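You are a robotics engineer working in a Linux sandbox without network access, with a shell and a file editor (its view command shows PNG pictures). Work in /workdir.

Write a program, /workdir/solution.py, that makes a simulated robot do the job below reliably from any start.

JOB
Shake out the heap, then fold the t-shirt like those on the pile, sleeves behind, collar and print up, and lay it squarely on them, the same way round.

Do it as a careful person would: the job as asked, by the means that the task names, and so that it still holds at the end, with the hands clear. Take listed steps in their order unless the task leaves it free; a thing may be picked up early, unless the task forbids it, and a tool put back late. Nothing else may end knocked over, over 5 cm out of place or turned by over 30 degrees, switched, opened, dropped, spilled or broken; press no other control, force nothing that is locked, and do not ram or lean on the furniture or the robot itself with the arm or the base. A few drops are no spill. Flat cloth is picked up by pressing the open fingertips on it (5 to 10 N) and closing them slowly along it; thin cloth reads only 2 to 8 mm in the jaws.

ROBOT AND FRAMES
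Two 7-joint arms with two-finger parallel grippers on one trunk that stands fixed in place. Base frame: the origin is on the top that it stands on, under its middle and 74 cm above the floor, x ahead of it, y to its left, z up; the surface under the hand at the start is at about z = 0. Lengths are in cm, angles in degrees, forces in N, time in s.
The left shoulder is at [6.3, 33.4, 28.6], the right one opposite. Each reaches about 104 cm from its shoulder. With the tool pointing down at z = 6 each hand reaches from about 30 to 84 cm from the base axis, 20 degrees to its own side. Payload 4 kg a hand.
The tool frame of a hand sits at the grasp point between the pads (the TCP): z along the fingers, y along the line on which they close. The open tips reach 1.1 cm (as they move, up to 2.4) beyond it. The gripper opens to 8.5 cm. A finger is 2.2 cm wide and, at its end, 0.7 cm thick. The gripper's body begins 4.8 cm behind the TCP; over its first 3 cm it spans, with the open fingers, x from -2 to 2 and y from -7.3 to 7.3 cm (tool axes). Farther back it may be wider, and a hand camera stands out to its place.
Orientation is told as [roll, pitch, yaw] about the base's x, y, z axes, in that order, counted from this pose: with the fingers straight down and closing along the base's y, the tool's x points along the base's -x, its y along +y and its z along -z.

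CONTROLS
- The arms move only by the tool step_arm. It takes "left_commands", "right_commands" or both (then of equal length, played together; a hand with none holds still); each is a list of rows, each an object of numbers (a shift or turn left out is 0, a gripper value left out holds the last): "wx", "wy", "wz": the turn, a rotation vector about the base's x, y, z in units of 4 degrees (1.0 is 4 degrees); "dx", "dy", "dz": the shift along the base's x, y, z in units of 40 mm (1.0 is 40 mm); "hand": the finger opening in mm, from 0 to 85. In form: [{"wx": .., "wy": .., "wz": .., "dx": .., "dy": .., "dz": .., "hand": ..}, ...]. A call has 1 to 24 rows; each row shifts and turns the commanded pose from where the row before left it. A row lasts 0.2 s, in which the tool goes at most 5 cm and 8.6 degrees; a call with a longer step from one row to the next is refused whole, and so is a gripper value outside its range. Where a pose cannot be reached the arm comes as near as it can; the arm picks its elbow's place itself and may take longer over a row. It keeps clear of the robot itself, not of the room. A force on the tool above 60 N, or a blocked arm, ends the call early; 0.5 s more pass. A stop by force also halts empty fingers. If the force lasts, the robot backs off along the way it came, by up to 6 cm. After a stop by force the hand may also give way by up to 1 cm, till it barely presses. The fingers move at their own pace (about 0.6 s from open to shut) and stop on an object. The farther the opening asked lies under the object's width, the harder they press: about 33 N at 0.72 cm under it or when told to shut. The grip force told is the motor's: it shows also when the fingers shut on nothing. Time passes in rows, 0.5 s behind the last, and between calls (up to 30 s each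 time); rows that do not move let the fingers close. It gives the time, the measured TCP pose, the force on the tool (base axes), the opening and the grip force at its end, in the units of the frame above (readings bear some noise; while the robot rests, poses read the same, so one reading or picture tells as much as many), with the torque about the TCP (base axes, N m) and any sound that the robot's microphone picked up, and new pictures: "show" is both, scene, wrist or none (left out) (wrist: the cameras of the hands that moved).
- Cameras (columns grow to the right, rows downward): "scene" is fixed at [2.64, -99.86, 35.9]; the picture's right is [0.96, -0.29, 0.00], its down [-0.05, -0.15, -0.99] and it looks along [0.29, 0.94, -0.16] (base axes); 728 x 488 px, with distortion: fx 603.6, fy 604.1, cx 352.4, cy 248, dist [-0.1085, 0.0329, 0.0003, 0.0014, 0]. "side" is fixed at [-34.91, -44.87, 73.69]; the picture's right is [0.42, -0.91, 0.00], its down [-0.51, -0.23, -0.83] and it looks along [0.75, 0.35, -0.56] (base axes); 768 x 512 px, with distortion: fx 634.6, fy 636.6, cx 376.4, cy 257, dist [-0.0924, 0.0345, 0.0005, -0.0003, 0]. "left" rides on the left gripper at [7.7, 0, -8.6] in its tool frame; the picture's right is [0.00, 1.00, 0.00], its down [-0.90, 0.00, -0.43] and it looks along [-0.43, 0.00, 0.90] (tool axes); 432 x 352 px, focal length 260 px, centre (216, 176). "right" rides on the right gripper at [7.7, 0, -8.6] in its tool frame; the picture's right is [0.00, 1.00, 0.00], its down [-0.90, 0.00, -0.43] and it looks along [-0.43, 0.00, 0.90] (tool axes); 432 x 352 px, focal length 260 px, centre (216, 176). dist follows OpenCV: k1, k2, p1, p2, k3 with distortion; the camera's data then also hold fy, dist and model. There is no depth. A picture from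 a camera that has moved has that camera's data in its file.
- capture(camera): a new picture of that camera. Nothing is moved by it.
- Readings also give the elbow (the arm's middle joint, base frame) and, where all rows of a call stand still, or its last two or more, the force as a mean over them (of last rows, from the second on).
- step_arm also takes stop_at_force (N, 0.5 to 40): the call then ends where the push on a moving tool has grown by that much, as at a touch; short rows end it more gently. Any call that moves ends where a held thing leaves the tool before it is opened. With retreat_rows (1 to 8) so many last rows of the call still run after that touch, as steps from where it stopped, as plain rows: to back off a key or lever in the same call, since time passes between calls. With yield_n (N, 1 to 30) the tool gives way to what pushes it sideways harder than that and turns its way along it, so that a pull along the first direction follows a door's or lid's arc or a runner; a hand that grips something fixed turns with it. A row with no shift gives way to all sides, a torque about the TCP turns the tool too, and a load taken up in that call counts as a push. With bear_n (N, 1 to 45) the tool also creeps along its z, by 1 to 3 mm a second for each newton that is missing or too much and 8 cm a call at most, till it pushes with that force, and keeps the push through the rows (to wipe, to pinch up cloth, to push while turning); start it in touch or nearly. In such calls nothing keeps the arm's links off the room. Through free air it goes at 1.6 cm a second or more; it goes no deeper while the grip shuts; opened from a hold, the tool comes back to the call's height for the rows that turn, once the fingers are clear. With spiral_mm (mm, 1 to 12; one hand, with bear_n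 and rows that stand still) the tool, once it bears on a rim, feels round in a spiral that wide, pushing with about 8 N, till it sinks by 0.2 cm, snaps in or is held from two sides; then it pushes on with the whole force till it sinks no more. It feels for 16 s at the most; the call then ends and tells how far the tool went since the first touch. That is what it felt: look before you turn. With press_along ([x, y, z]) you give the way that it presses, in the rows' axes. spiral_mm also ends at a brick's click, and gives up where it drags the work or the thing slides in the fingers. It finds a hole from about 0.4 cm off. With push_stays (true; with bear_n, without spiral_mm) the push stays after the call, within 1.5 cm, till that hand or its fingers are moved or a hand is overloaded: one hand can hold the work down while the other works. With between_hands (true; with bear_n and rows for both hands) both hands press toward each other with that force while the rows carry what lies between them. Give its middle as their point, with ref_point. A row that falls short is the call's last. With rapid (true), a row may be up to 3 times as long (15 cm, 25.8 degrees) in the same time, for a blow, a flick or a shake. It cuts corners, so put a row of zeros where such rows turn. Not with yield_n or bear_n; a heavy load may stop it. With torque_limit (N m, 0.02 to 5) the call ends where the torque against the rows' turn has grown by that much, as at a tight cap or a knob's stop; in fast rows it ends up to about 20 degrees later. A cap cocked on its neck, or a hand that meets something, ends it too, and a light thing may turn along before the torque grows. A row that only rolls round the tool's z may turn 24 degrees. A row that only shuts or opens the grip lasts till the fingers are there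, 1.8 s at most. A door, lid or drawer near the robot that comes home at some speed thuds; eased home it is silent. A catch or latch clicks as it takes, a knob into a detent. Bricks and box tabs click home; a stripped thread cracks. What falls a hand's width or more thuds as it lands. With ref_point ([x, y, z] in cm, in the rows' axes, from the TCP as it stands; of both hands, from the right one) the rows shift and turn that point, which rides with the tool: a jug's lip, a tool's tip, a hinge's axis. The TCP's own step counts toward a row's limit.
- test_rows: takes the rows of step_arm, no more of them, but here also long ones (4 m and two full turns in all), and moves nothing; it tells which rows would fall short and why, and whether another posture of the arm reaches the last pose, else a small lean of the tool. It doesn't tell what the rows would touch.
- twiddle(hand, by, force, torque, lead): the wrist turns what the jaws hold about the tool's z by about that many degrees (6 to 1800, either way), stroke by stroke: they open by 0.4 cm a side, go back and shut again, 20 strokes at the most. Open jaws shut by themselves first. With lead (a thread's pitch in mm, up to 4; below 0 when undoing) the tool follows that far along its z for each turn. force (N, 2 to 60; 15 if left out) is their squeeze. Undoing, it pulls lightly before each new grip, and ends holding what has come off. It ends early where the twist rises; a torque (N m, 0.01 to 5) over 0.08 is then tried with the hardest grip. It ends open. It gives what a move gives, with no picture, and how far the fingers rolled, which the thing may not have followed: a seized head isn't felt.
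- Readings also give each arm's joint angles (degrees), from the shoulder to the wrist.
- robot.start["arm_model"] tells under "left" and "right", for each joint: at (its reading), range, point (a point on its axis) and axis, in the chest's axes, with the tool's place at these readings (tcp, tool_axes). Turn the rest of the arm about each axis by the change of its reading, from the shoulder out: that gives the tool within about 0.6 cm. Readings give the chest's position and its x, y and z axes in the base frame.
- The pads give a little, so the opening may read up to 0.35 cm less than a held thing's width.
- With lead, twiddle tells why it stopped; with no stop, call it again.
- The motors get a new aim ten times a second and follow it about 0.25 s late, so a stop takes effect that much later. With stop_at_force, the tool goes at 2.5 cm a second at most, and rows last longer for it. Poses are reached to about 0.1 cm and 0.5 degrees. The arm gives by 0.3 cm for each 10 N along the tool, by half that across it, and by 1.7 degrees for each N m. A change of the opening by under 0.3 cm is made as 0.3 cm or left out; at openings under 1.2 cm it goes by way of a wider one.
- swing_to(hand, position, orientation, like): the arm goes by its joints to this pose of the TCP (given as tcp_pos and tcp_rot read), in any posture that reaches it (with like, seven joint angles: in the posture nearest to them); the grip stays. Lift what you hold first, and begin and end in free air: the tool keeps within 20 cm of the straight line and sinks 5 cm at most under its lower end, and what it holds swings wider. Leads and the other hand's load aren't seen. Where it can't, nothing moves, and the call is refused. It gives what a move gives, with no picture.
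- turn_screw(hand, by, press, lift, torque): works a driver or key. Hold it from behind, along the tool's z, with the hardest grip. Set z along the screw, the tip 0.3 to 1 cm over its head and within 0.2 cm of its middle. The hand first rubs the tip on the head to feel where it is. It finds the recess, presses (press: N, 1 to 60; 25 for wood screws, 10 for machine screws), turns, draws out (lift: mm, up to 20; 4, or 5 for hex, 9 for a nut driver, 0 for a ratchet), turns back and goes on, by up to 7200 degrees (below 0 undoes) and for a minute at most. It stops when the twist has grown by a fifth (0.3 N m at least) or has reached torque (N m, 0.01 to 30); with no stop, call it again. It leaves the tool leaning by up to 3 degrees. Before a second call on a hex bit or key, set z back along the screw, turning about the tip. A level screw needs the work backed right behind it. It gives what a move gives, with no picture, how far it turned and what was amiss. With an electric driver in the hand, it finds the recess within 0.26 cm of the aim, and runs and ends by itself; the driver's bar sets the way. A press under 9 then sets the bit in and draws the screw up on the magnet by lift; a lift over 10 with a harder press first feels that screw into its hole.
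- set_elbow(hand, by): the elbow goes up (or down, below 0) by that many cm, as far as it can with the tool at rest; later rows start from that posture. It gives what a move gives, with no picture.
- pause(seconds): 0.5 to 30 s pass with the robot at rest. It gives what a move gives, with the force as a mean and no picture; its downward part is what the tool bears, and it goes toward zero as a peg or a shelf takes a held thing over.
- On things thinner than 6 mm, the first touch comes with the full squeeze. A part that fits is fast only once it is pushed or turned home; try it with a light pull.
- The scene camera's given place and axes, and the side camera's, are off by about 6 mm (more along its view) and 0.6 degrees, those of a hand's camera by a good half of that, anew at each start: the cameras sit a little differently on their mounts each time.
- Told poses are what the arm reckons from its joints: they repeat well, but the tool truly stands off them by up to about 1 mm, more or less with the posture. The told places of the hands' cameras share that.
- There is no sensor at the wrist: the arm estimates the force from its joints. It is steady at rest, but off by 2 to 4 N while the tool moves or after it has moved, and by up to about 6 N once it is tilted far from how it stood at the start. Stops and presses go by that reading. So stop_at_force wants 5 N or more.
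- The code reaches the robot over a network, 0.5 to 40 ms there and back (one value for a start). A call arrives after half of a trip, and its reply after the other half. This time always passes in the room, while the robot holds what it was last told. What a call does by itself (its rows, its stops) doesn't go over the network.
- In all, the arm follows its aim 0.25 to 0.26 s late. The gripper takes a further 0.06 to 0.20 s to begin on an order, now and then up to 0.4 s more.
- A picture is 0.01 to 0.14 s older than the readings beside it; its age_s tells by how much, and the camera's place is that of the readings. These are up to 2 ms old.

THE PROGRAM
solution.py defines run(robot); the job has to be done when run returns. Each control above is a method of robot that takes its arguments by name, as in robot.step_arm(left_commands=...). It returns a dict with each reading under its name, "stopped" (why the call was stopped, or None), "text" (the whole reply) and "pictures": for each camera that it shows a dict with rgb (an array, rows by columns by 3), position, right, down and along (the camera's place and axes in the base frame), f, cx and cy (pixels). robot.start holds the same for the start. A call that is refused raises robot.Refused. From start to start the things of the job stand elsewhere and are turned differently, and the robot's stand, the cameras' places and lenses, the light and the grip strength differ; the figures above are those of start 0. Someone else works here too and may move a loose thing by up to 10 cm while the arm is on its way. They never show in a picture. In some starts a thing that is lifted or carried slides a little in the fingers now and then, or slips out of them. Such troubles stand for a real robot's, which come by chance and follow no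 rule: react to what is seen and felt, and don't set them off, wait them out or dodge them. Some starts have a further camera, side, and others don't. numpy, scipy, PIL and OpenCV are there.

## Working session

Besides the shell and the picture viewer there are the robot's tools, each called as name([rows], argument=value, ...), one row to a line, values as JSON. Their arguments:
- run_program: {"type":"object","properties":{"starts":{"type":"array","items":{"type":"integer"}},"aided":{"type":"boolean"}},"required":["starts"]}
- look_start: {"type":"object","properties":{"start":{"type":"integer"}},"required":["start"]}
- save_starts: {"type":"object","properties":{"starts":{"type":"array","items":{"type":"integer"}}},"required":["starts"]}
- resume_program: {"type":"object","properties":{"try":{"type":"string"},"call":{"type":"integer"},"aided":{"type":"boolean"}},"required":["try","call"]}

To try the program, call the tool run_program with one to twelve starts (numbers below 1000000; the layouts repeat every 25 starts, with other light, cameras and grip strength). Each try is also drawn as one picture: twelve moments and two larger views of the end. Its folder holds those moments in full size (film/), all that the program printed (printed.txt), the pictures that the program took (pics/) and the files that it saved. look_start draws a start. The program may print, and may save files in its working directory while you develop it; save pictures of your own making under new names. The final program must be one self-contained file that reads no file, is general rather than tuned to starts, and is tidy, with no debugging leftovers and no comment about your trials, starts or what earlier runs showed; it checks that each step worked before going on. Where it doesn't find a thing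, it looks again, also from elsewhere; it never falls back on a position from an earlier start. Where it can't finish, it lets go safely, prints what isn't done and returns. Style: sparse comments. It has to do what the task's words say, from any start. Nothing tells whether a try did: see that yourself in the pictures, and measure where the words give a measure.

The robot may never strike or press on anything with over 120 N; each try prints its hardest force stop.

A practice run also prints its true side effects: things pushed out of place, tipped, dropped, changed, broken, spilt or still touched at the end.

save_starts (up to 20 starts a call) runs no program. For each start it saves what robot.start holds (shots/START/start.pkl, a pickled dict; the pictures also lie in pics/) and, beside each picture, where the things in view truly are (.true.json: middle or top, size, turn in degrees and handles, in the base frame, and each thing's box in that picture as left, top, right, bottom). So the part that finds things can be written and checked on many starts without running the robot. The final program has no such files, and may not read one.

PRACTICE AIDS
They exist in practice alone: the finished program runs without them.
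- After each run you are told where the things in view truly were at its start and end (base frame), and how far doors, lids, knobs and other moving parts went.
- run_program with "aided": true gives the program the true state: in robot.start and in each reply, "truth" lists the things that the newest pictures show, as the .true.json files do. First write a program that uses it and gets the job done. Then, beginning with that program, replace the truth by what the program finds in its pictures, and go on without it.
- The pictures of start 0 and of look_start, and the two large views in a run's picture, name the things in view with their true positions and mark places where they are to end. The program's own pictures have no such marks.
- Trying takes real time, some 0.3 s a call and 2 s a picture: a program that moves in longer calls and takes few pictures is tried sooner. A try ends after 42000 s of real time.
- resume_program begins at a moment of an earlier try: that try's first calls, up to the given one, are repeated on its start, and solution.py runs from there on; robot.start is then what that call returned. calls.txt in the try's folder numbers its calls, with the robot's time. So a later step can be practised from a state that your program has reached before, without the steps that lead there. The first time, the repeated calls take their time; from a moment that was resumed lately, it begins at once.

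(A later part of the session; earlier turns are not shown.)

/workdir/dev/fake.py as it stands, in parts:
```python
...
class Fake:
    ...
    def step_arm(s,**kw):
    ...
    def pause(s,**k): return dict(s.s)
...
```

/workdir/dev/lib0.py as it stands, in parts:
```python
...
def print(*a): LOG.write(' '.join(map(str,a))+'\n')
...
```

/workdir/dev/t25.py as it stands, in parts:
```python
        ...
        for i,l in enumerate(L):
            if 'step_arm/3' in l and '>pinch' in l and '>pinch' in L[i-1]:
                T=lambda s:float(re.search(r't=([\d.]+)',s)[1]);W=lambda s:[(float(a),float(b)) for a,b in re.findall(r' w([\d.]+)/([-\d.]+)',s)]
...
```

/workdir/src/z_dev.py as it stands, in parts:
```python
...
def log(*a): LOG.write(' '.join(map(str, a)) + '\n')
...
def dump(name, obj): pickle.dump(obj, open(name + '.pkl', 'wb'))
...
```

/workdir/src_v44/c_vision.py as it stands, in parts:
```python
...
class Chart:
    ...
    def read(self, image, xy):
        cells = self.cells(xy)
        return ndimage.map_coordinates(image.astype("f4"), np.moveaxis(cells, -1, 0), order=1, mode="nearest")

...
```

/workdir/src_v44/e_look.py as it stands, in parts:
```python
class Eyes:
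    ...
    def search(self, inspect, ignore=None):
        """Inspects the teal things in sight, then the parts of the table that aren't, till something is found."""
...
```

View /workdir/dev/a.png

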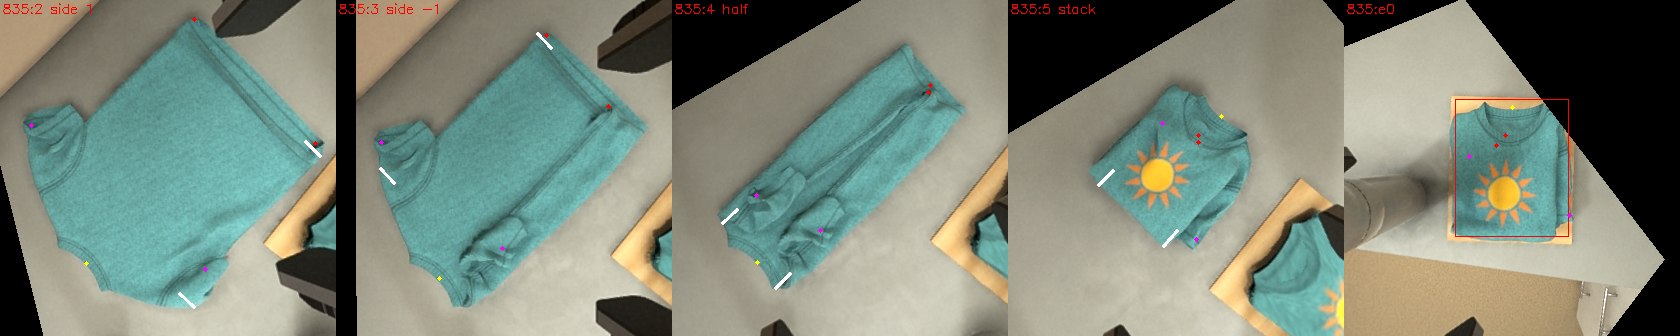

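```bash
cd /workdir && for s in 826 829 845; do echo == $s; grep -B7 "TROUBLE the cloth slipped" runs/045_start$s/log.txt | grep -E "pinch|carry|TROUBLE" | sed -E 's/ q\[[^]]*\]//g; s/step_arm//; s/\[[0-9]+s t=/[t=/' | cut -c1-250; done
```

```text
== 826
#124 [t=263.8] pause/0 turn_over>carry>settle  
#125 [t=265.2] swing_to/7 carry>raise_elbow>swing  l [24.7, 0.9, 9.6] F[-2.3, -1.0, 0.3] w0.2/30.2
#126 [t=266.6] swing_to/7 carry>raise_elbow>swing  r [33.7, 9.7, 9.4] F[1.0, 0.3, 1.7] w0.0/16.2
#127 [t=267.7] /3 turn_over>turn_over>carry  l [29.9, -4.7, 16.2] F[-1.7, -1.3, -1.3] w0.2/29.5 | r [39.0, 4.2, 16.2] F[1.3, 1.1, 0.1] w0.0/16.5
#128 [t=270.3] /6 turn_over>turn_over>carry  l [22.9, 2.7, 3.6] F[-2.5, -0.9, 1.9] w0.2/29.7 | r [32.0, 11.6, 3.8] F[-1.5, 0.4, -0.3] w0.0/16.2
TROUBLE the cloth slipped out < turn_over<turn_over<fold_collar<fold
== 829
#101 [t=226.8] /3 turn_over>turn_over>pinch  l [23.8, -21.4, 3.0] F[-0.8, 0.7, 6.9] w0.17/25.2 | r [36.0, -24.5, 2.9] F[0.4, 2.3, 7.2] w0.17/25.2
#102 [t=227.9] /5 turn_over>turn_over>carry stopped in row 3 (left hand): the held thing left the tool; the commanded pose is now the measured one l [24.4, -18.6, 9.5] F[-1.1, 0.8, 0.9] w0.0/19.0 | r [36.5, -22.1, 9.5] F[-1.5, -1.8, -2.4] w0.17/25.1
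#103 [t=229.0] pause/0 turn_over>carry>settle  
#104 [t=230.2] /3 turn_over>turn_over>carry  l [26.6, -11.5, 16.1] F[-1.8, -0.5, 0.9] w0.0/18.9 | r [38.7, -15.0, 16.2] F[-0.6, -1.4, -2.2] w0.17/24.7
#105 [t=232.6] /5 turn_over>turn_over>carry  l [23.7, -21.5, 3.9] F[-1.4, 0.9, 0.4] w0.0/18.9 | r [36.0, -24.7, 3.7] F[0.6, 1.2, 0.3] w0.17/25.0
TROUBLE the cloth slipped out < turn_over<turn_over<fold_collar<fold
#215 [t=491.8] /3 turn_over>turn_over>carry stopped in row 3 (right hand): the held thing left the tool; the commanded pose is now the measured one l [50.4, 13.1, 7.4] F[-0.8, -0.8, 0.4] w0.27/24.9 | r [43.9, -20.7, 7.6] F[-0.1, -0.5, 0.1] w0.0/18.1
#216 [t=492.8] pause/0 turn_over>carry>settle  
#217 [t=493.7] set_elbow/0 turn_over>carry>raise_elbow  r [43.9, -20.7, 7.6] F[-0.3, -0.8, 0.4] w0.0/17.7
#218 [t=494.4] /1 turn_over>turn_over>carry  l [50.3, 13.0, 7.7] F[-1.7, -0.8, -0.4] w0.27/25.2 | r [44.0, -20.7, 8.0] F[-0.3, -0.1, -1.0] w0.0/18.3
#219 [t=496.3] /3 turn_over>turn_over>carry  l [53.8, 12.3, 3.7] F[-2.5, -1.2, 0.7] w0.27/25.3 | r [47.4, -21.5, 3.8] F[0.0, 0.2, -0.6] w0.0/18.6
TROUBLE the cloth slipped out < turn_over<turn_over<fold_side<fold
== 845
#172 [t=389.2] /5 turn_over>turn_over>carry stopped in row 4 (right hand): the held thing left the tool; the commanded pose is now the measured one l [32.3, 25.8, 11.8] F[-0.3, 0.9, 0.9] w0.2/22.4 | r [21.1, 18.5, 11.5] F[0.0, -0.6, -0.9] w0.0/17.3
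#173 [t=390.2] pause/0 turn_over>carry>settle  
#174 [t=391.6] swing_to/7 carry>raise_elbow>swing  l [32.3, 25.8, 11.8] F[0.1, 0.3, 1.7] w0.2/23.2
#175 [t=392.9] /3 turn_over>turn_over>carry  l [35.2, 21.2, 16.2] F[-1.1, 1.3, -0.9] w0.2/22.7 | r [24.0, 14.1, 16.1] F[-0.4, 0.0, -1.5] w0.0/16.6
#176 [t=395.2] /5 turn_over>turn_over>carry  l [29.9, 29.8, 3.7] F[0.7, 0.0, 1.6] w0.2/22.7 | r [18.9, 22.6, 3.8] F[0.2, 0.2, -0.9] w0.0/17.0
TROUBLE the cloth slipped out < turn_over<turn_over<fold_collar<fold
#194 [t=432.9] /4 turn_over>turn_over>pinch  l [31.5, 29.9, 2.9] F[-0.3, 1.4, 6.4] w3.56/0.2 | r [21.5, 24.0, 2.9] F[0.1, -1.5, 3.2] w3.48/0.1
#195 [t=438.8] /3 turn_over>turn_over>pinch  l [31.5, 29.9, 3.0] F[0.8, 0.6, 7.2] w0.48/22.9 | r [21.5, 24.1, 3.0] F[0.7, -3.1, 8.0] w0.52/5.5
#196 [t=440.5] /5 turn_over>turn_over>carry  l [35.9, 20.8, 16.0] F[0.0, 1.5, 2.2] w0.44/23.4 | r [25.7, 15.3, 15.7] F[-0.8, -0.5, -0.5] w0.36/2.0
#197 [t=442.8] /5 turn_over>turn_over>carry  l [31.5, 30.0, 3.8] F[0.5, -1.0, 1.3] w0.44/22.6 | r [21.5, 24.0, 3.8] F[0.5, -1.3, -0.6] w0.36/2.1
TROUBLE the cloth slipped out < turn_over<turn_over<fold_collar<fold
```

```bash
cd /workdir && cat dev/t25.py; grep -n "bear_n" runs/045_start845/calls.txt | head -3 | cut -c1-400; python3 dev/tile.py 45 28 6 5 845:7,8,9,10 829:* >/dev/null; python3 dev/story.py 45 826,829,845,833,843
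```

```text
import glob,re,sys,numpy as np
for run in sys.argv[1:]:
    rows=[]
    for f in sorted(glob.glob(f'/workdir/runs/{run}_start*/log.txt')):
        L=[l for l in open(f) if l.startswith('#') and ' t=' in l]
        for i,l in enumerate(L):
            if 'step_arm/3' in l and '>pinch' in l and '>pinch' in L[i-1]:
                T=lambda s:float(re.search(r't=([\d.]+)',s)[1]);W=lambda s:[(float(a),float(b)) for a,b in re.findall(r' w([\d.]+)/([-\d.]+)',s)]
                Z=lambda s:[eval(x)[2] for x in re.findall(r' [lr] (\[[^]]*\])',s)];Fz=lambda s:[eval(x)[2] for x in re.findall(r' F(\[[^]]*\])',s)]
                nxt=next((m for m in L[i+1:] if 'step_arm' in m),l)
                rows.append((T(l)-T(L[i-1]),f.split('start')[1][:3],l.split()[0],l.split()[4].split('>')[0][:6],Z(L[i-1]),Fz(L[i-1]),Z(l),Fz(l),W(l),W(nxt),'left the' in nxt))
    d=np.array([r[0] for r in rows]);print(run,len(rows),'dur',np.percentile(d,[10,50,75,90,100]).round(1),'weak',sum(any(w[1]<12 for w in r[8]) for r in rows),'lost',sum(r[-1] for r in rows))
    for r in rows:
        if any(w[1]<12 for w in r[8]) or r[-1]: print('  %.1f'%r[0],*r[1:])
826 |0:A302 F37,-3,135 tips |1:A1002 F40,-6,135 hem |2:A1385 S[] side1 |3:A1040 S[1] side-1 |4:A686 S[-1,1] half [#123 stop] !cloth slipped out |5:A625 F37,-3,135 tips [#144 stop] |6:A368 draw |7:A367 F37,-3,135 tips |8:A674 draw |9:A576 draw |10:A570 F37,-3,135 tips |11:A788 draw |12:A837 F40,-6,135 tips |13:A605 draw |14:A532 draw |15:A525 lift
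829 |0:A314 F34,-3,255 tips |1:A873 F34,-3,255 hem |2:A1452 S[] side1 |3:A1147 S[1] side-1 |4:A702 S[-1,1] half [#102 stop] !cloth slipped out |5:A621 F34,-3,255 tips |6:A665 F34,-3,255 tips |7:A1218/s29 F34,-3,255 hem |8:A1207 F34,-3,255 tips |9:A1249 F34,-3,255 hem |10:A1494 S[] side1 [#215 stop] !cloth slipped out |11:A1441 S[] side1 |12:A1078 S[1] side-1 |13:A694 S[-1,1] half |14:A332/s40 stack w0.57/0.63 over [ 0.1 0.  0.9 -0. ] shift [ 0.6 -0.2 4. ]  NEAT True
833 |0:A306 draw |1:A412 F37,12,120 tips |2:A906/s36 F37,12,120 tips |3:A1082 F37,12,120 hem |4:A1419 S[] side1 |5:A1065 S[1] side-1 |6:A744 S[-1,1] half |7:A404/s39 stack stack w0.55/0.68 over [0.3 1.1 0.6 0.1] shift [0.9 0.4 3.7]  NEAT True off |8:A423 F37,12,120 tips |9:A791 F37,12,120 tips |10:A976 F37,12,120 tips |11:A1105 F37,12,120 hem |12:A1430/s36 S[] F31,6,285 hem |13:A1363 S[] side1 |14:A1094 S[1] !no room for arms |15:A1096 S[1] !no room for arms |16:A1095 S[1] !no room for arms |17:A1095 S[1] !no room for arms |18:A1095 draw |19:A1010 F37,12,120 tips |20:A1127/s42 F37,12,120 tips |21:A875/s22 F37,12,120 hem |22:A1140 F37,12,120 tips
843 |0:A303 F40,12,120 tips |1:A898/s5 F40,12,120 hem |2:A1409 S[] side1 |3:A1069 S[1] side-1 |4:A710 S[-1,1] half |5:A352/s37 stack w0.69/0.53 over [0. 0.4 0.5 0.1] shift [-0.1 0.1 3.5]  NEAT True off |6:A515 F40,12,120 tips |7:A770 F40,12,120 tips |8:A736 F40,12,120 tips |9:A633 F40,12,120 tips |10:A683/s27 F40,12,120 tips |11:A690/s4 F40,12,120 tips |12:A743/s4 F40,12,120 tips |13:A1114/s33 F40,12,120 tips |14:A481 F40,12,120 tips |15:A727 F40,12,120 tips |16:A1072 lift |17:A444 F40,12,120 tips |18:A698 F40,12,120 hem |19:A1133/s38 F40,12,120 tips |20:A445/s26 F40,12,120 tips |21:A1063 F40,12,120 tips |22:A823 F40,12,120 hem
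845 |0:A294 Fnone draw |1:A461/s5 F34,9,120 hem |2:A860 F34,9,120 tips |3:A905/s28 F34,9,120 tips |4:A1257 F34,9,120 hem |5:A1387 S[] side1 |6:A1084 S[1] side-1 |7:A711 S[-1,1] half [#172 stop] !cloth slipped out |8:A662 S[-1,1] half !cloth slipped out |9:A671 S[-1,1] half |10:A333/s29 stack w0.8/0.84 over [1.9 1. 0.7 0. ] shift [1.6 1.1 3.6]  NEAT True
```

View /workdir/dev/a.png

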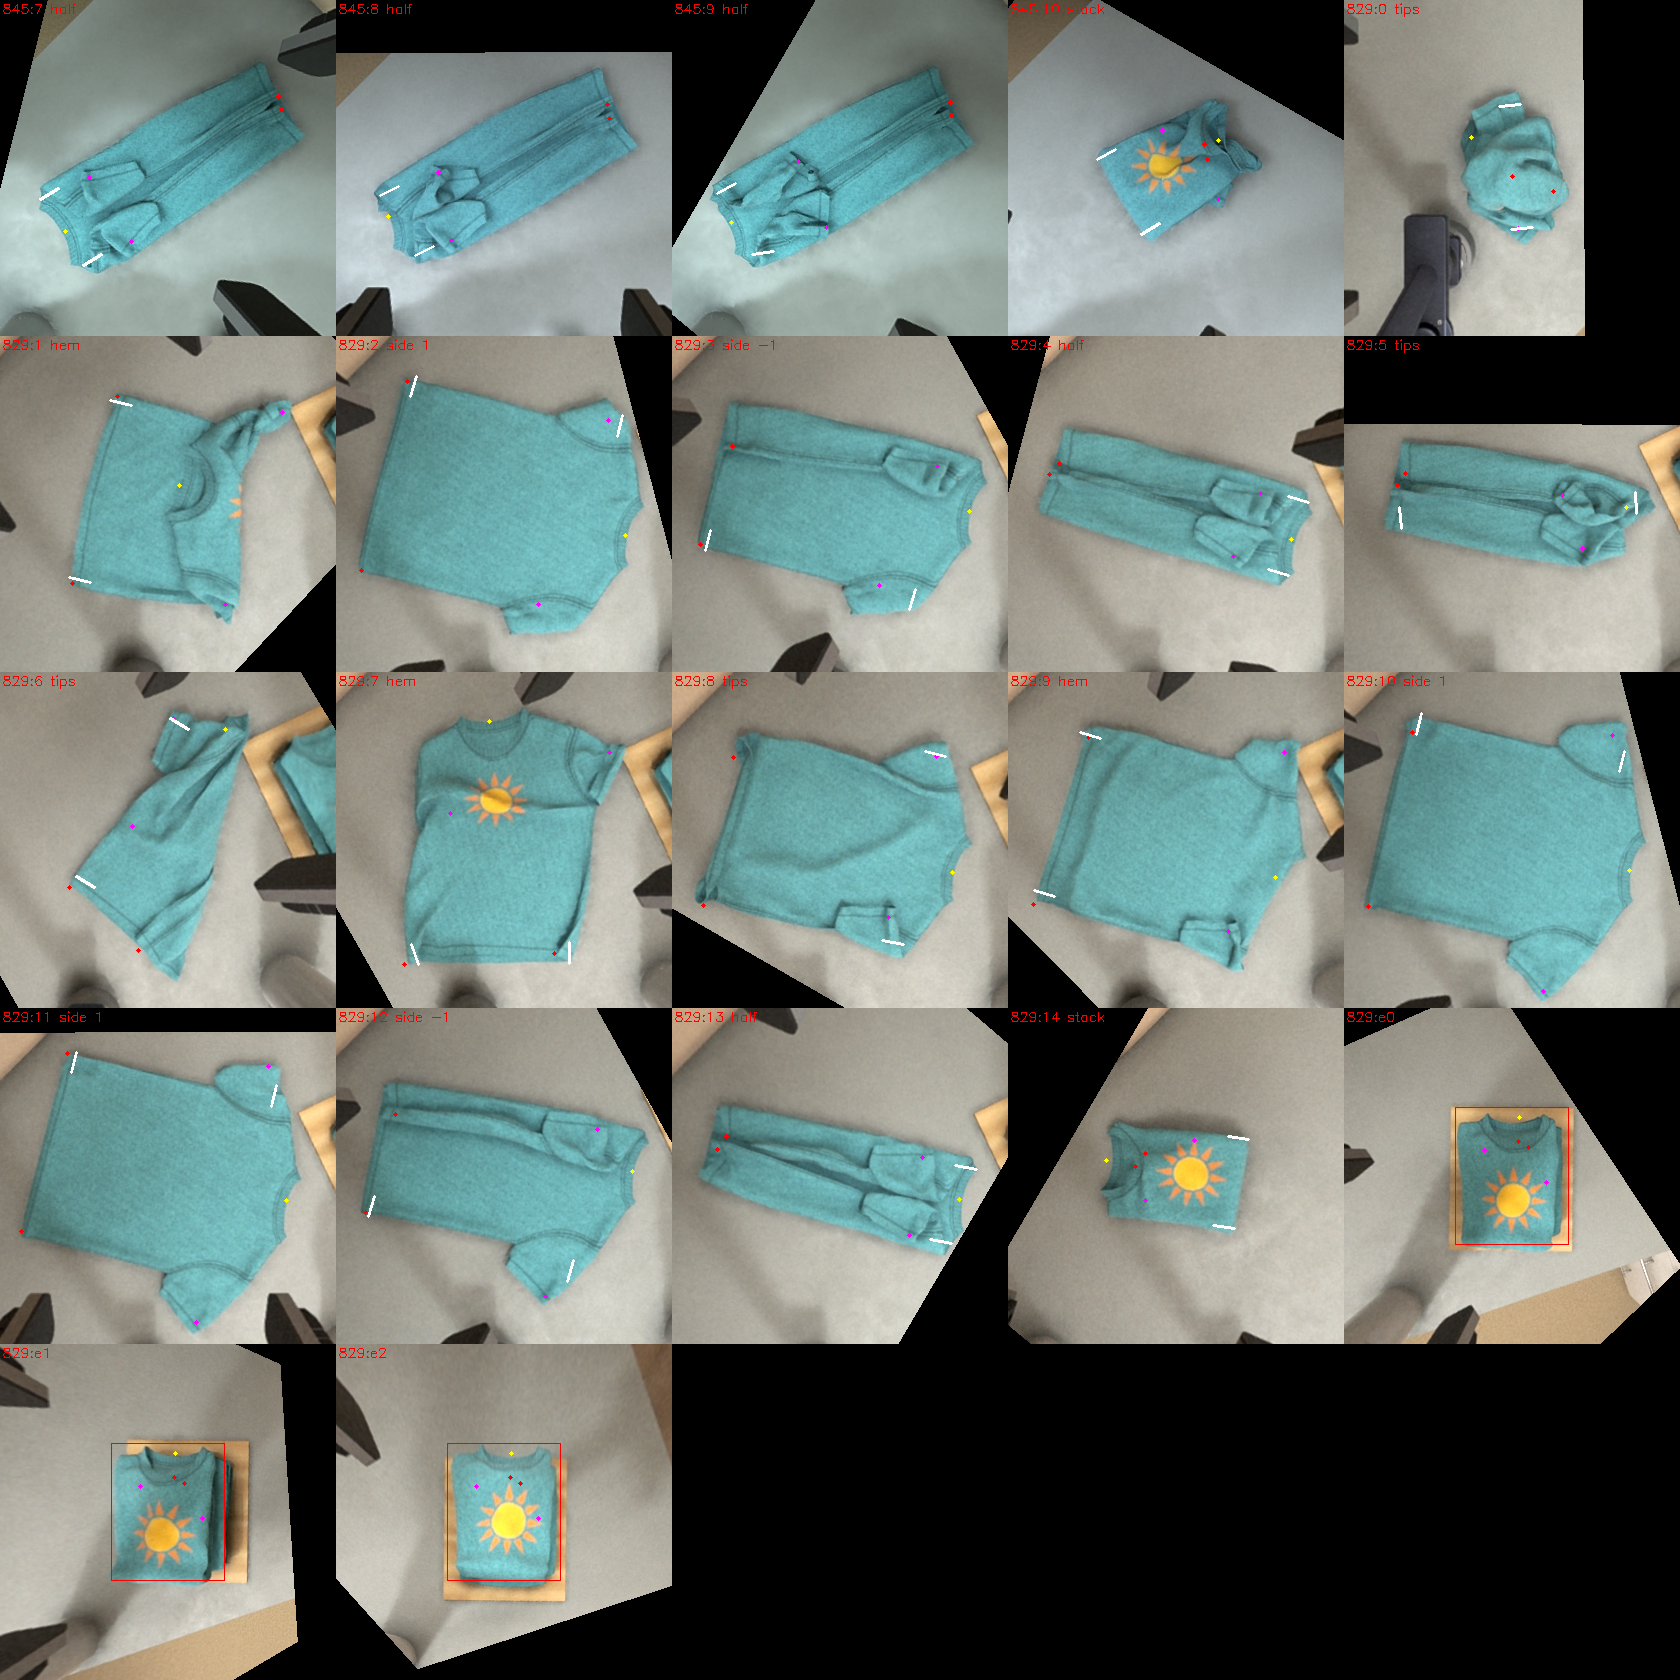

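```bash
cd /workdir && cat > dev/t26.py <<'E'
import glob,re,sys,numpy as np
rows=[]
for run in sys.argv[1:]:
    for f in sorted(glob.glob(f'/workdir/runs/{run}_start*/log.txt')):
        A=open(f).read().split('\n');mv='';L=[]
        for l in A:
            if l.startswith('MOVE'): mv=l[5:9]
            if l.startswith('#') and ' t=' in l and 'step_arm' in l: L.append((l,mv))
        for i,(l,mv) in enumerate(L):
            if 'step_arm/3' in l and '>pinch' in l and '>pinch' in L[i-1][0]:
                T=lambda s:float(re.search(r't=([\d.]+)',s)[1])
                H=lambda s:{m[0]:(eval(m[1])[2],eval(m[2])[2],float(m[3]),float(m[4])) for m in re.findall(r' ([lr]) (\[[^]]*\]) F(\[[^]]*\]) w([\d.]+)/([-\d.]+)',s)}
                a,b,c=H(L[i-1][0]),H(l),H(L[i+1][0]) if i+1<len(L) else {}
                d=H(L[i+2][0]) if i+2<len(L) else {}
                for h in b:
                    if h in c and h in a: rows.append((f.split('/')[-2][:3]+f.split('start')[1][:3]+l.split()[0]+h,mv,T(l)-T(L[i-1][0]),*a[h][:2],*b[h],*c[h][2:],*(d.get(h,c[h])[2:])))
import pickle;pickle.dump(rows,open('/workdir/dev/pinches.pkl','wb'))
print(len(rows))
for mv in sorted(set(r[1] for r in rows)):
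    R=np.array([r[2:] for r in rows if r[1]==mv]);weak=R[:,6]<12
    print(mv,len(R),'weak',weak.sum(),'lost weak',(weak&(R[:,7]<.06)).sum(),'lost strong',(~weak&(R[:,7]<.06)&(R[:,5]>.06)).sum(),'empty',(R[:,5]<.06).sum(),'still weak',(R[:,8]<12).sum(),'w strong',np.percentile(R[~weak,5],[5,25,50,75,95]).round(2),'w after weak',np.percentile(R[weak,7],[5,25,50,75,95]).round(2) if weak.any() else '')
for r in rows:
    if r[9]<.06 or r[10]<12: print(*[round(x,2) if isinstance(x,float) else x for x in r])
E
python3 dev/t26.py 038 039 040 041 042 043 044 045 | cut -c1-200 | head -70
```

```text
1461
draw 38 weak 16 lost weak 0 lost strong 0 empty 0 still weak 5 w strong [0.24 0.29 0.32 0.37 0.53] w after weak [0.29 0.36 0.44 0.48 0.6 ]
half 168 weak 33 lost weak 3 lost strong 1 empty 8 still weak 25 w strong [0.13 0.2  0.23 0.31 0.42] w after weak [0.   0.2  0.32 0.4  3.47]
hem  276 weak 37 lost weak 0 lost strong 1 empty 0 still weak 16 w strong [0.2  0.24 0.29 0.33 0.43] w after weak [0.28 0.32 0.36 0.44 0.61]
lift 2 weak 1 lost weak 0 lost strong 0 empty 0 still weak 1 w strong [0.28 0.28 0.28 0.28 0.28] w after weak [0.4 0.4 0.4 0.4 0.4]
off  29 weak 9 lost weak 0 lost strong 0 empty 7 still weak 9 w strong [0.   0.   0.31 0.39 0.49] w after weak [0.25 0.32 0.35 0.4  0.47]
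side 302 weak 30 lost weak 1 lost strong 0 empty 0 still weak 22 w strong [0.2  0.24 0.28 0.32 0.36] w after weak [0.22 0.29 0.36 0.41 0.49]
stac 184 weak 18 lost weak 0 lost strong 1 empty 4 still weak 42 w strong [0.2  0.52 0.64 0.72 0.8 ] w after weak [0.64 0.71 0.76 0.8  1.21]
tips 462 weak 136 lost weak 2 lost strong 0 empty 0 still weak 66 w strong [0.24 0.32 0.38 0.44 0.68] w after weak [0.28 0.36 0.41 0.54 0.68]
039600#129l stac 1.5 2.9 9.8 3.0 7.8 0.31 22.8 3.47 0.1 3.47 0.0
039600#129r stac 1.5 3.0 6.6 3.0 7.1 0.0 17.1 3.47 0.2 3.47 0.2
039601#108r tips 5.9 2.6 -1.9 2.4 7.6 0.64 3.8 0.64 2.6 0.64 3.0
039601#175r half 5.9 2.8 -0.8 2.8 7.2 0.64 5.3 0.55 3.3 2.96 0.0
039602#36r draw 5.9 2.9 6.0 3.0 7.3 0.63 8.1 0.59 7.1 3.99 0.0
039602#49l tips 5.9 2.8 1.6 2.8 7.3 0.66 10.2 0.63 9.9 0.63 8.9
039602#85l side 6.0 2.8 0.1 2.8 7.7 0.28 5.0 0.28 5.5 3.01 0.0
039603#48l tips 5.9 2.8 4.2 2.9 7.4 0.55 3.5 0.52 2.1 0.0 18.3
039603#48r tips 5.9 2.7 1.3 2.7 6.8 0.67 4.2 0.63 3.3 0.63 3.0
039604#60r side 6.0 2.9 6.3 3.0 7.5 0.48 8.9 0.48 9.2 2.96 0.1
039605#42l tips 5.9 2.8 6.1 3.0 6.7 0.76 9.2 0.67 6.6 0.67 6.1
039609#103l side 5.9 2.7 -0.5 2.6 7.0 0.38 4.7 0.35 3.4 2.97 0.1
039609#148l stac 1.5 2.8 5.3 2.8 6.6 0.0 26.4 3.46 0.0 3.46 0.1
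039609#148r stac 1.5 3.0 10.3 3.2 6.8 0.35 33.0 3.57 0.0 3.57 0.1
039609#183l stac 1.7 2.9 5.1 3.0 6.5 0.0 26.9 3.46 0.0 3.46 0.0
039609#183r stac 1.7 2.9 8.3 3.0 6.2 0.38 32.6 3.46 0.2 3.46 0.1
039612#44l tips 6.0 2.8 0.8 2.7 6.9 0.55 4.5 0.51 4.1 0.51 4.1
039614#124l stac 1.5 3.1 11.3 3.1 7.8 0.17 38.6 0.03 39.3 0.0 36.6
039617#31l tips 5.9 2.8 1.4 2.8 7.3 0.72 7.5 0.65 5.3 0.0 24.9
039617#92l tips 5.9 2.7 -0.5 2.7 7.5 0.68 4.5 0.65 3.4 0.65 3.1
039617#172l half 2.4 3.0 4.8 3.0 7.2 0.0 24.7 3.47 0.0 3.47 0.1
039617#172r half 2.4 2.8 4.8 2.9 6.2 0.29 21.9 3.47 0.1 3.47 0.2
040601#33l stac 2.1 2.8 4.0 2.9 7.0 0.75 11.8 0.72 11.9 0.72 10.8
041625#261r hem  5.9 2.7 4.0 2.8 6.5 0.74 6.1 0.66 5.0 0.66 4.2
041625#430l stac 2.4 2.9 9.9 3.2 7.0 0.66 36.0 3.55 0.0 3.55 0.0
041625#430r stac 2.4 2.7 -0.2 2.6 7.8 0.47 36.5 3.47 0.1 3.47 0.0
041627#179l stac 5.9 2.6 0.0 2.6 5.7 0.0 25.4 3.48 0.0 3.48 0.1
041627#179r stac 5.9 3.0 6.8 3.2 6.8 0.72 16.0 3.52 0.0 3.52 0.2
041627#337l draw 5.9 2.7 -0.5 2.6 6.8 0.65 4.6 0.6 4.1 4.0 0.0
041627#403l hem  5.9 2.6 -0.4 2.6 7.1 0.48 8.8 0.48 8.5 0.43 8.0
041627#459r tips 6.0 2.8 6.2 2.9 6.0 0.6 7.0 0.55 5.1 0.55 4.8
041628#166l stac 5.9 2.8 3.7 3.0 7.3 0.65 12.3 0.6 11.5 0.6 11.5
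041628#279l hem  5.9 2.7 0.1 2.6 7.0 0.6 6.7 0.53 4.6 0.53 4.3
041628#368l stac 5.9 2.8 6.6 3.0 6.7 0.76 8.3 0.72 8.0 0.72 7.3
041628#402r off  5.9 8.1 2.0 7.9 6.9 0.43 9.3 0.4 8.3 3.0 0.1
041628#427r tips 5.9 2.7 1.1 2.7 7.3 0.76 4.0 0.68 3.0 0.0 21.4
041632#80r side 5.9 2.7 -0.1 2.8 7.5 0.36 8.3 0.36 7.7 2.96 0.0
041632#140l stac 1.5 2.5 3.4 2.7 7.9 0.4 43.8 3.48 0.1 3.48 0.0
041632#140r stac 1.5 3.0 6.1 3.1 9.4 0.6 44.3 3.48 0.1 3.52 0.1
041632#382l draw 5.9 2.8 5.3 2.9 6.7 0.64 6.1 0.6 4.4 4.0 0.0
041632#451r tips 5.9 2.8 6.3 2.9 8.0 0.64 8.7 0.6 7.3 0.56 6.7
041633#92l side 5.9 2.7 -0.6 2.8 6.0 0.36 9.2 0.36 8.0 3.08 0.0
041633#197r off  1.5 7.6 1.4 7.2 2.1 0.0 21.5 3.48 0.1 3.48 0.1
041633#228r off  1.3 7.6 -0.2 7.0 0.2 0.0 21.4 3.48 0.1 3.48 0.0
041633#259r off  1.5 7.6 1.0 7.1 1.5 0.0 19.2 3.48 0.0 3.48 0.1
041633#412l tips 2.1 3.2 12.7 3.5 7.0 0.75 15.1 0.6 11.0 0.52 25.2
041633#437l tips 5.9 2.7 0.4 2.7 7.2 0.44 6.5 0.4 6.8 0.4 6.4
041633#491r tips 5.9 2.7 5.3 2.8 7.5 0.44 5.8 0.4 5.1 0.44 4.7
041635#69l side 5.9 2.8 1.4 2.7 6.9 0.41 11.7 0.41 11.4 2.99 0.1
041635#215r tips 5.9 2.7 4.1 2.8 9.3 0.49 7.5 0.49 7.1 0.49 7.2
041635#231r hem  5.9 2.8 7.7 2.9 6.9 0.67 5.7 0.64 4.7 0.64 4.0
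041635#314l tips 5.9 2.7 1.9 2.8 6.4 0.64 6.6 0.55 3.5 0.41 34.3
041635#352l side 5.9 2.7 1.0 2.7 7.0 0.49 5.7 0.49 4.4 2.96 0.1
041638#29r tips 5.9 2.7 2.1 2.8 7.4 0.67 6.1 0.59 3.4 0.59 3.9
041638#91l half 5.9 2.9 4.5 2.9 6.4 0.67 4.5 3.47 0.1 3.53 0.0
041638#91r half 5.9 2.8 3.3 2.8 7.5 0.0 9.1 3.47 0.0 3.47 0.2
041643#84l side 5.9 2.7 2.0 2.6 5.4 0.28 9.7 0.24 10.0 2.96 0.0
041643#99l half 1.6 2.8 6.9 2.8 7.7 0.0 19.8 3.48 0.0 3.48 0.1
041643#99r half 1.6 2.8 3.5 2.9 7.3 0.36 24.7 3.56 0.1 3.56 0.0
041643#162l stac 1.8 2.6 1.0 2.6 6.8 0.44 25.3 3.52 0.0 3.52 0.1
041643#162r stac 1.8 3.0 8.5 3.3 7.6 0.8 25.4 3.52 0.0 3.52 0.0
```

```bash
cd /workdir && sed -n 29,34p runs/039_start617/calls.txt | cut -c1-200; grep -E "^#(30|31|32|33|34|35) " runs/039_start617/log.txt | sed -E 's/ q\[[^]]*\]//g' | cut -c1-250
cat > solution.py <<'E'
def run(robot):
    def show(tag, r):
        print(tag, r['t'], [(r[h+'_tcp_pos'][2], r[h+'_force'][2], r[h+'_width'], r[h+'_finger_force']) for h in ('left','right')], r['stopped'])
    show('start', robot.start); print(robot.start['text'])
    def both(rows, **k): return robot.step_arm(left_commands=rows, right_commands=rows, **k)
    show('hand0', both([{'hand': 0}]))
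    show('lift', both([{'dz': 0.3}]))
    show('hand0', both([{'hand': 0}]))
    show('hand3', robot.step_arm(left_commands=[{'hand': 3.1}]))
    show('hand0', robot.step_arm(left_commands=[{'hand': 0}]))
    show('lift', both([{'dz': 1}]*3))
    show('pause', robot.pause(seconds=2))
E
```

```text
29 67.0 s capture
30 68.3 s step_arm
31 74.2 s step_arm
32 77.2 s step_arm
33 82.8 s step_arm
34 83.5 s step_arm
#30 [357s t=68.3] step_arm/3 <genexpr>>shake_out>pinch  l [10.5, -18.8, 2.8] F[0.5, 0.8, 1.4] w3.47/0.4 | r [29.3, -25.4, 2.7] F[0.0, 0.7, 3.4] w3.56/0.2
#31 [443s t=74.2] step_arm/3 <genexpr>>shake_out>pinch  l [10.6, -18.9, 2.8] F[1.8, -0.2, 7.3] w0.72/7.5 | r [29.4, -25.4, 2.8] F[-0.5, 1.2, 7.1] w0.4/25.3
#32 [516s t=77.2] step_arm/11 shake_out>_carry2>carry  l [35.8, 3.2, 36.6] F[0.3, -1.4, -0.2] w0.65/5.3 | r [53.0, -6.9, 36.8] F[-0.4, -0.4, 0.0] w0.4/24.9
#33 [622s t=82.8] step_arm/13 <genexpr>>shake_out>stretch stopped in row 13 (left hand): the held thing left the tool; the commanded pose is now the measured one l [25.4, 9.2, 36.6] F[2.6, -1.2, -1.5] w0.0/24.9 | r [63.5, -13.1, 36.8] F[-0.3, -0.4, 0
#34 [632s t=83.5] step_arm/1 <genexpr>>shake_out>stretch  l [26.7, 8.5, 36.6] F[0.3, 0.6, 0.1] w0.0/25.7 | r [62.2, -12.4, 36.8] F[0.6, -0.6, -0.3] w0.4/25.3
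#35 [683s t=86.4] step_arm/8 <genexpr>>shake_out>shake  l [26.7, 8.5, 36.6] F[0.0, -0.1, -0.9] w0.0/24.8 | r [62.2, -12.4, 36.8] F[-1.4, 0.5, -0.3] w0.4/24.9
```

resume_program(try="039_start617", call=31)

```text
start 617: the program ran to its end; ended at 83 s after 7 calls; force stops 0; side effects: sun tee is still touched; picture: runs/046_start617/film.png
truly, at the start (base frame, cm): rumpled teal t-shirt middle [19.7, -21.1, 3.2], its own corners (two of the hem, then the upper outer ends) [[13.8, -26.4, 0.1], [19.0, -21.3, 0.1], [29.7, -25.9, 0.1], [10.7, -18.5, 0.1]], the middle of its top edge [27.8, -17.8, 0.5], 21% lying open; folded teal t-shirt middle [42.3, -55.2, 3.6], turned -69.0 degrees; folded teal t-shirt middle [41.6, -54.7, 1.5], turned -72.0 degrees; shirt board middle [42.0, -55.0, 0.3], turned -70.0 degrees
truly, at the end (base frame, cm): rumpled teal t-shirt middle [19.2, -22.4, 7.3], its own corners (two of the hem, then the upper outer ends) [[13.7, -26.4, 0.2], [20.0, -22.0, 0.1], [29.7, -25.6, 13.8], [10.8, -19.0, 12.9]], the middle of its top edge [22.8, -18.4, 0.1], 16% lying open; folded teal t-shirt middle [42.3, -55.2, 3.6], turned -69.0 degrees; folded teal t-shirt middle [41.6, -54.7, 1.5], turned -72.0 degrees; shirt board middle [42.0, -55.0, 0.3], turned -70.0 degrees
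start 74.2 [(2.79, 7.3, 0.72, 7.3), (2.82, 7.1, 0.4, 25.4)] None
t: 74.2
left_tcp_pos: [10.57, -18.88, 2.79]
left_tcp_rot: [0.0, 15.3, 141.0]
left_force: [1.8, -0.2, 7.3]
left_mean force: [1.79, 0.25, 6.86]
left_moment: [-0.01, 0.18, -0.21]
left_width: 0.72
left_finger_force: 7.3
left_joint angles: [101.0, 44.5, 13.7, 102.5, 6.2, 24.6, -58.4]
left_elbow: [0.91, 3.91, 58.51]
right_tcp_pos: [29.37, -25.38, 2.82]
right_tcp_rot: [-0.1, -14.7, 160.7]
right_force: [-0.5, 1.2, 7.1]
right_mean force: [-0.36, 1.34, 7.08]
right_moment: [-0.21, -0.02, -0.02]
right_width: 0.4
right_finger_force: 25.4
right_joint angles: [-4.2, 36.1, -17.6, 131.5, 6.1, 26.4, -36.4]
right_elbow: [30.59, -35.42, 62.72]
left joints allow a turn about the tool's z of: [280.0, -40.0]
right joints allow a turn about the tool's z of: [220.0, -280.0]
chest position: [0.02, 0.01, 28.59]
chest axes: [[1.0, 0.0, 0.0001], [0.0, 1.0, -0.0001], [-0.0001, 0.0001, 1.0]]
hand0 74.9 [(2.79, 7.3, 0.72, 7.5), (2.82, 7.1, 0.4, 25.7)] None
lift 75.7 [(3.61, -1.2, 0.68, 6.5), (3.84, 0.2, 0.4, 25.3)] None
hand0 76.4 [(3.61, -1.1, 0.68, 6.5), (3.83, 0.2, 0.4, 25.1)] None
hand3 77.9 [(3.61, -1.0, 0.59, 11.3), (3.83, 0.2, 0.4, 25.1)] None
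hand0 78.8 [(3.61, -1.0, 0.52, 31.3), (3.83, 0.1, 0.4, 25.3)] None
lift 80.7 [(15.53, -0.2, 0.52, 30.4), (15.8, 0.0, 0.4, 24.7)] None
pause 83.2 [(15.53, -0.2, 0.52, 30.7), (15.8, 0.0, 0.4, 24.9)] None
```

```bash
cd /workdir && python3 dev/tile.py 45 32 4.4 6 843:6,7,8,9,10,11,12,13,14,15,16,17,18,19,20,21,22 826:4,5,6,7,8,9,10,11,12,13,14,15 >/dev/null
```

```text
(no output)
```

View /workdir/dev/a.png

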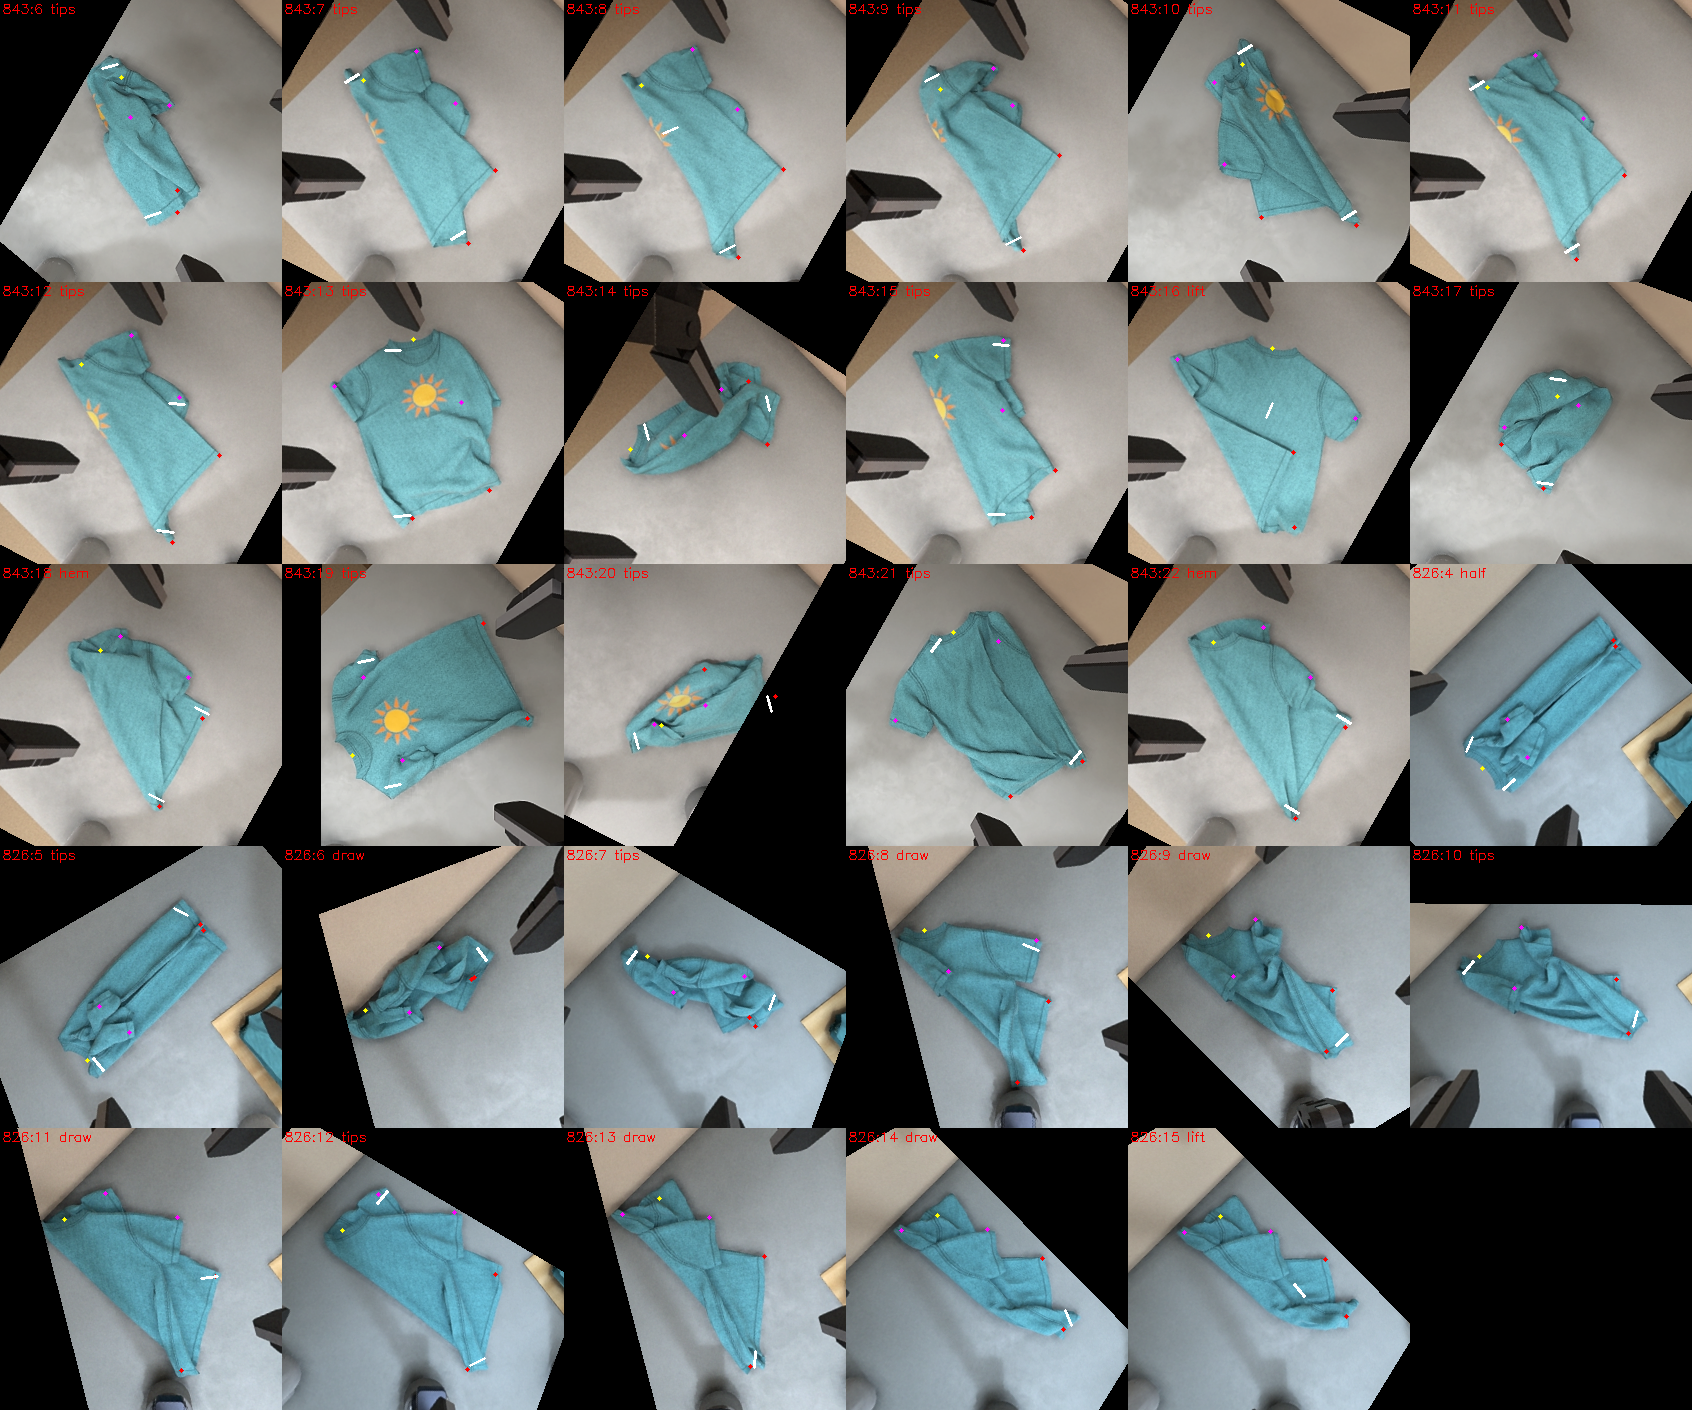

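```bash
cd /workdir && cp -r src src_v45 && cat dev/ed.py dev/load.py && sed -n 1,40p dev/sheet.py && ls runs/*/shape_*.pkl | cut -d_ -f1 | sort | uniq -c | tr '\n' ' '; grep -h -B3 "left the tool" runs/04[1-5]_*/log.txt | grep -c "left the tool"
```

```text
def sub(f,a,b):
    f='/workdir/src/'+f if '/' not in f else f
    s=open(f).read();assert s.count(a)==1,(f,a,s.count(a));open(f,'w').write(s.replace(a,b,1))
def cut(f,a,b,new):
    f='/workdir/src/'+f if '/' not in f else f
    s=open(f).read();i=s.index(a);j=s.index(b,i) if b else len(s);open(f,'w').write(s[:i]+new+s[j:])
import pickle,time,sys,json,glob,os
for f in sorted(glob.glob('/workdir/src/[a-y]_*.py')): exec(compile(open(f).read(),f,'exec'))
sys.path.insert(0,'/workdir/dev');from mont import mont
np.set_printoptions(precision=1, suppress=True, linewidth=200)
TB=pickle.load(open('/workdir/dev/tables.pkl','rb'))
def layout(i):
    s=pickle.load(open(f'/workdir/shots/{i}/start.pkl','rb'));T=Table(*TB[i]);room=Room(s,T)
    pile=Pile((-22,-14),-45,21,17.6,4.);heap=None
    f=f'/workdir/runs/010_start{i}/layout.pkl'
    if os.path.exists(f): pile=Pile(*pickle.load(open(f,'rb'))[2])
    for f in glob.glob(f'/workdir/shots/{i}/pics/*.true.json'):
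        for t in json.load(open(f))['things']:
            if 'folded' in t['name'] and t['centre'][2]>3: pile=Pile(t['centre'],t['yaw']+90,21,17.6,4.)
            if 'own_corners' in t: heap=t
    room.pile=pile
    return s,room,heap
# sheet.py RUN tags(comma) [half-size cm] [px per cm] [cols] [starts]: top views at the looks
exec(open('/workdir/dev/load.py').read())
def getview(d,i):
    q,png,poses,own,tb=pickle.load(open(f'{d}/v{i:03d}.pkl','rb'));q['rgb']=cv2.imdecode(png,1);return q,poses,own,tb
def top(pic,c,r,s,z=0.4,ang=0):
    g=np.arange(r,-r,-1/s);P=Frame(c,ang).world(np.stack(np.meshgrid(g,g,indexing='ij'),-1))
    return np.nan_to_num(sample(pic,pic['rgb'].astype('f4'),np.dstack([P,np.full(P.shape[:2],z)])))[...,::-1].astype('u1').copy()
def dirs(run): return sorted(glob.glob(f'/workdir/runs/{int(run):03d}_start*'),key=lambda d:int(d.split('start')[-1]))
if __name__=='__main__':
    a=sys.argv;r=float(a[3]) if len(a)>3 else 30;s=float(a[4]) if len(a)>4 else 4;ims=[]
    for d in dirs(a[1]):
        if len(a)>6 and d.split('start')[-1] not in a[6].split(','): continue
        for tag in a[2].split(','):
            f=f'{d}/look_{tag}.pkl'
            if not os.path.exists(f): continue
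            i,t,c=pickle.load(open(f,'rb'));im=top(getview(d,i)[0],c,r,s)
            im=np.clip(im*(200/max(np.percentile(im,97),1)),0,255).astype('u1')
            for k,p in enumerate(t.get('own_corners',[])+[t.get('neck',[0,0,0])]): cv2.circle(im,(int((r-p[1]+c[1])*s),int((r-p[0]+c[0])*s)),2,[(0,0,255),(255,0,255),(0,255,255)][k//2],-1)
            cv2.putText(im,d.split('start')[-1]+':'+tag,(2,14),0,.5,(0,0,255),1);ims.append(im)
    mont(ims,'/workdir/dev/a.png',int(a[5]) if len(a)>5 else 6,ims[0].shape[1])
    107 runs/015       5 runs/016       1 runs/017       1 runs/018       2 runs/019       2 runs/020       2 runs/021       2 runs/022       2 runs/023       2 runs/024       2 runs/025       2 runs/026       2 runs/027      98 runs/028       2 runs/029       1 runs/031       3 runs/032       1 runs/034       1 runs/035       1 runs/036       2 runs/037       1 runs/038      89 runs/039       1 runs/040     234 runs/041     236 runs/043      90 runs/044     141 runs/045 15
```

```bash
cd /workdir && cat > dev/t27.py <<'E'
import glob,re
for f in sorted(glob.glob('/workdir/runs/03[89]_start*/log.txt')+glob.glob('/workdir/runs/04*_start*/log.txt')):
    last={};mv=''
    for l in open(f):
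        if l.startswith('MOVE'): mv=l[5:9]
        if not l.startswith('#'): continue
        H={m[0]:(eval(m[1])[2],float(m[3]),float(m[4])) for m in re.findall(r' ([lr]) (\[[^]]*\]) F(\[[^]]*\]) w([\d.]+)/([-\d.]+)',l)}
        for h,v in H.items():
            if h in last and .06<last[h][1]<1.5 and v[1]<.06: print(f.split('/')[-2],l.split()[0],mv,h,last[h],'->',v,l.split()[4][-22:])
        last.update(H)
E
python3 dev/t27.py
```

```text
039_start603 #50 tips l (37.0, 0.52, 2.1) -> (36.8, 0.0, 18.3) xpr>>shake_out>stretch
039_start614 #125 stac l (3.1, 0.17, 38.6) -> (23.9, 0.03, 39.3) stack>_carry2>carry
039_start617 #33 tips l (36.6, 0.65, 5.3) -> (36.6, 0.0, 24.9) xpr>>shake_out>stretch
041_start628 #429 tips r (36.6, 0.68, 3.0) -> (36.5, 0.0, 21.4) xpr>>shake_out>stretch
041_start643 #266 tips r (36.7, 0.4, 4.7) -> (36.8, 0.0, 19.6) xpr>>shake_out>stretch
041_start643 #287 tips r (36.4, 0.6, 3.0) -> (36.3, 0.0, 19.8) xpr>>shake_out>stretch
041_start644 #403 hem  r (2.8, 0.08, 23.7) -> (46.7, 0.0, 18.9) nfold>lay_by_hem>carry
041_start649 #525 tips l (36.8, 0.59, 5.5) -> (36.7, 0.0, 35.2) xpr>>shake_out>stretch
043_start700 #581 tips l (3.0, 0.56, 3.3) -> (15.5, 0.0, 20.1) nexpr>>shake_out>carry
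043_start714 #38 tips l (36.8, 0.56, 2.7) -> (36.1, 0.0, 21.8) nexpr>>shake_out>carry
043_start714 #125 half l (2.9, 0.88, 4.0) -> (10.9, 0.0, 20.5) collar>turn_over>carry
043_start714 #207 tips r (36.7, 0.8, 4.5) -> (36.8, 0.0, 18.7) xpr>>shake_out>stretch
045_start826 #123 half r (2.9, 0.64, 3.6) -> (9.5, 0.0, 16.2) n_over>turn_over>carry
045_start826 #144 tips r (2.9, 0.64, 3.3) -> (15.2, 0.0, 20.3) nexpr>>shake_out>carry
045_start829 #102 half l (3.0, 0.17, 25.2) -> (9.5, 0.0, 19.0) n_over>turn_over>carry
045_start829 #215 side r (2.6, 0.76, 3.1) -> (7.6, 0.0, 18.1) n_over>turn_over>carry
045_start843 #360 tips r (36.6, 0.63, 4.8) -> (36.7, 0.0, 23.9) xpr>>shake_out>stretch
045_start843 #464 tips l (36.5, 0.69, 5.0) -> (36.4, 0.0, 21.9) fold>shake_out>stretch
045_start845 #172 half r (3.0, 0.64, 3.7) -> (11.5, 0.0, 17.3) n_over>turn_over>carry
```

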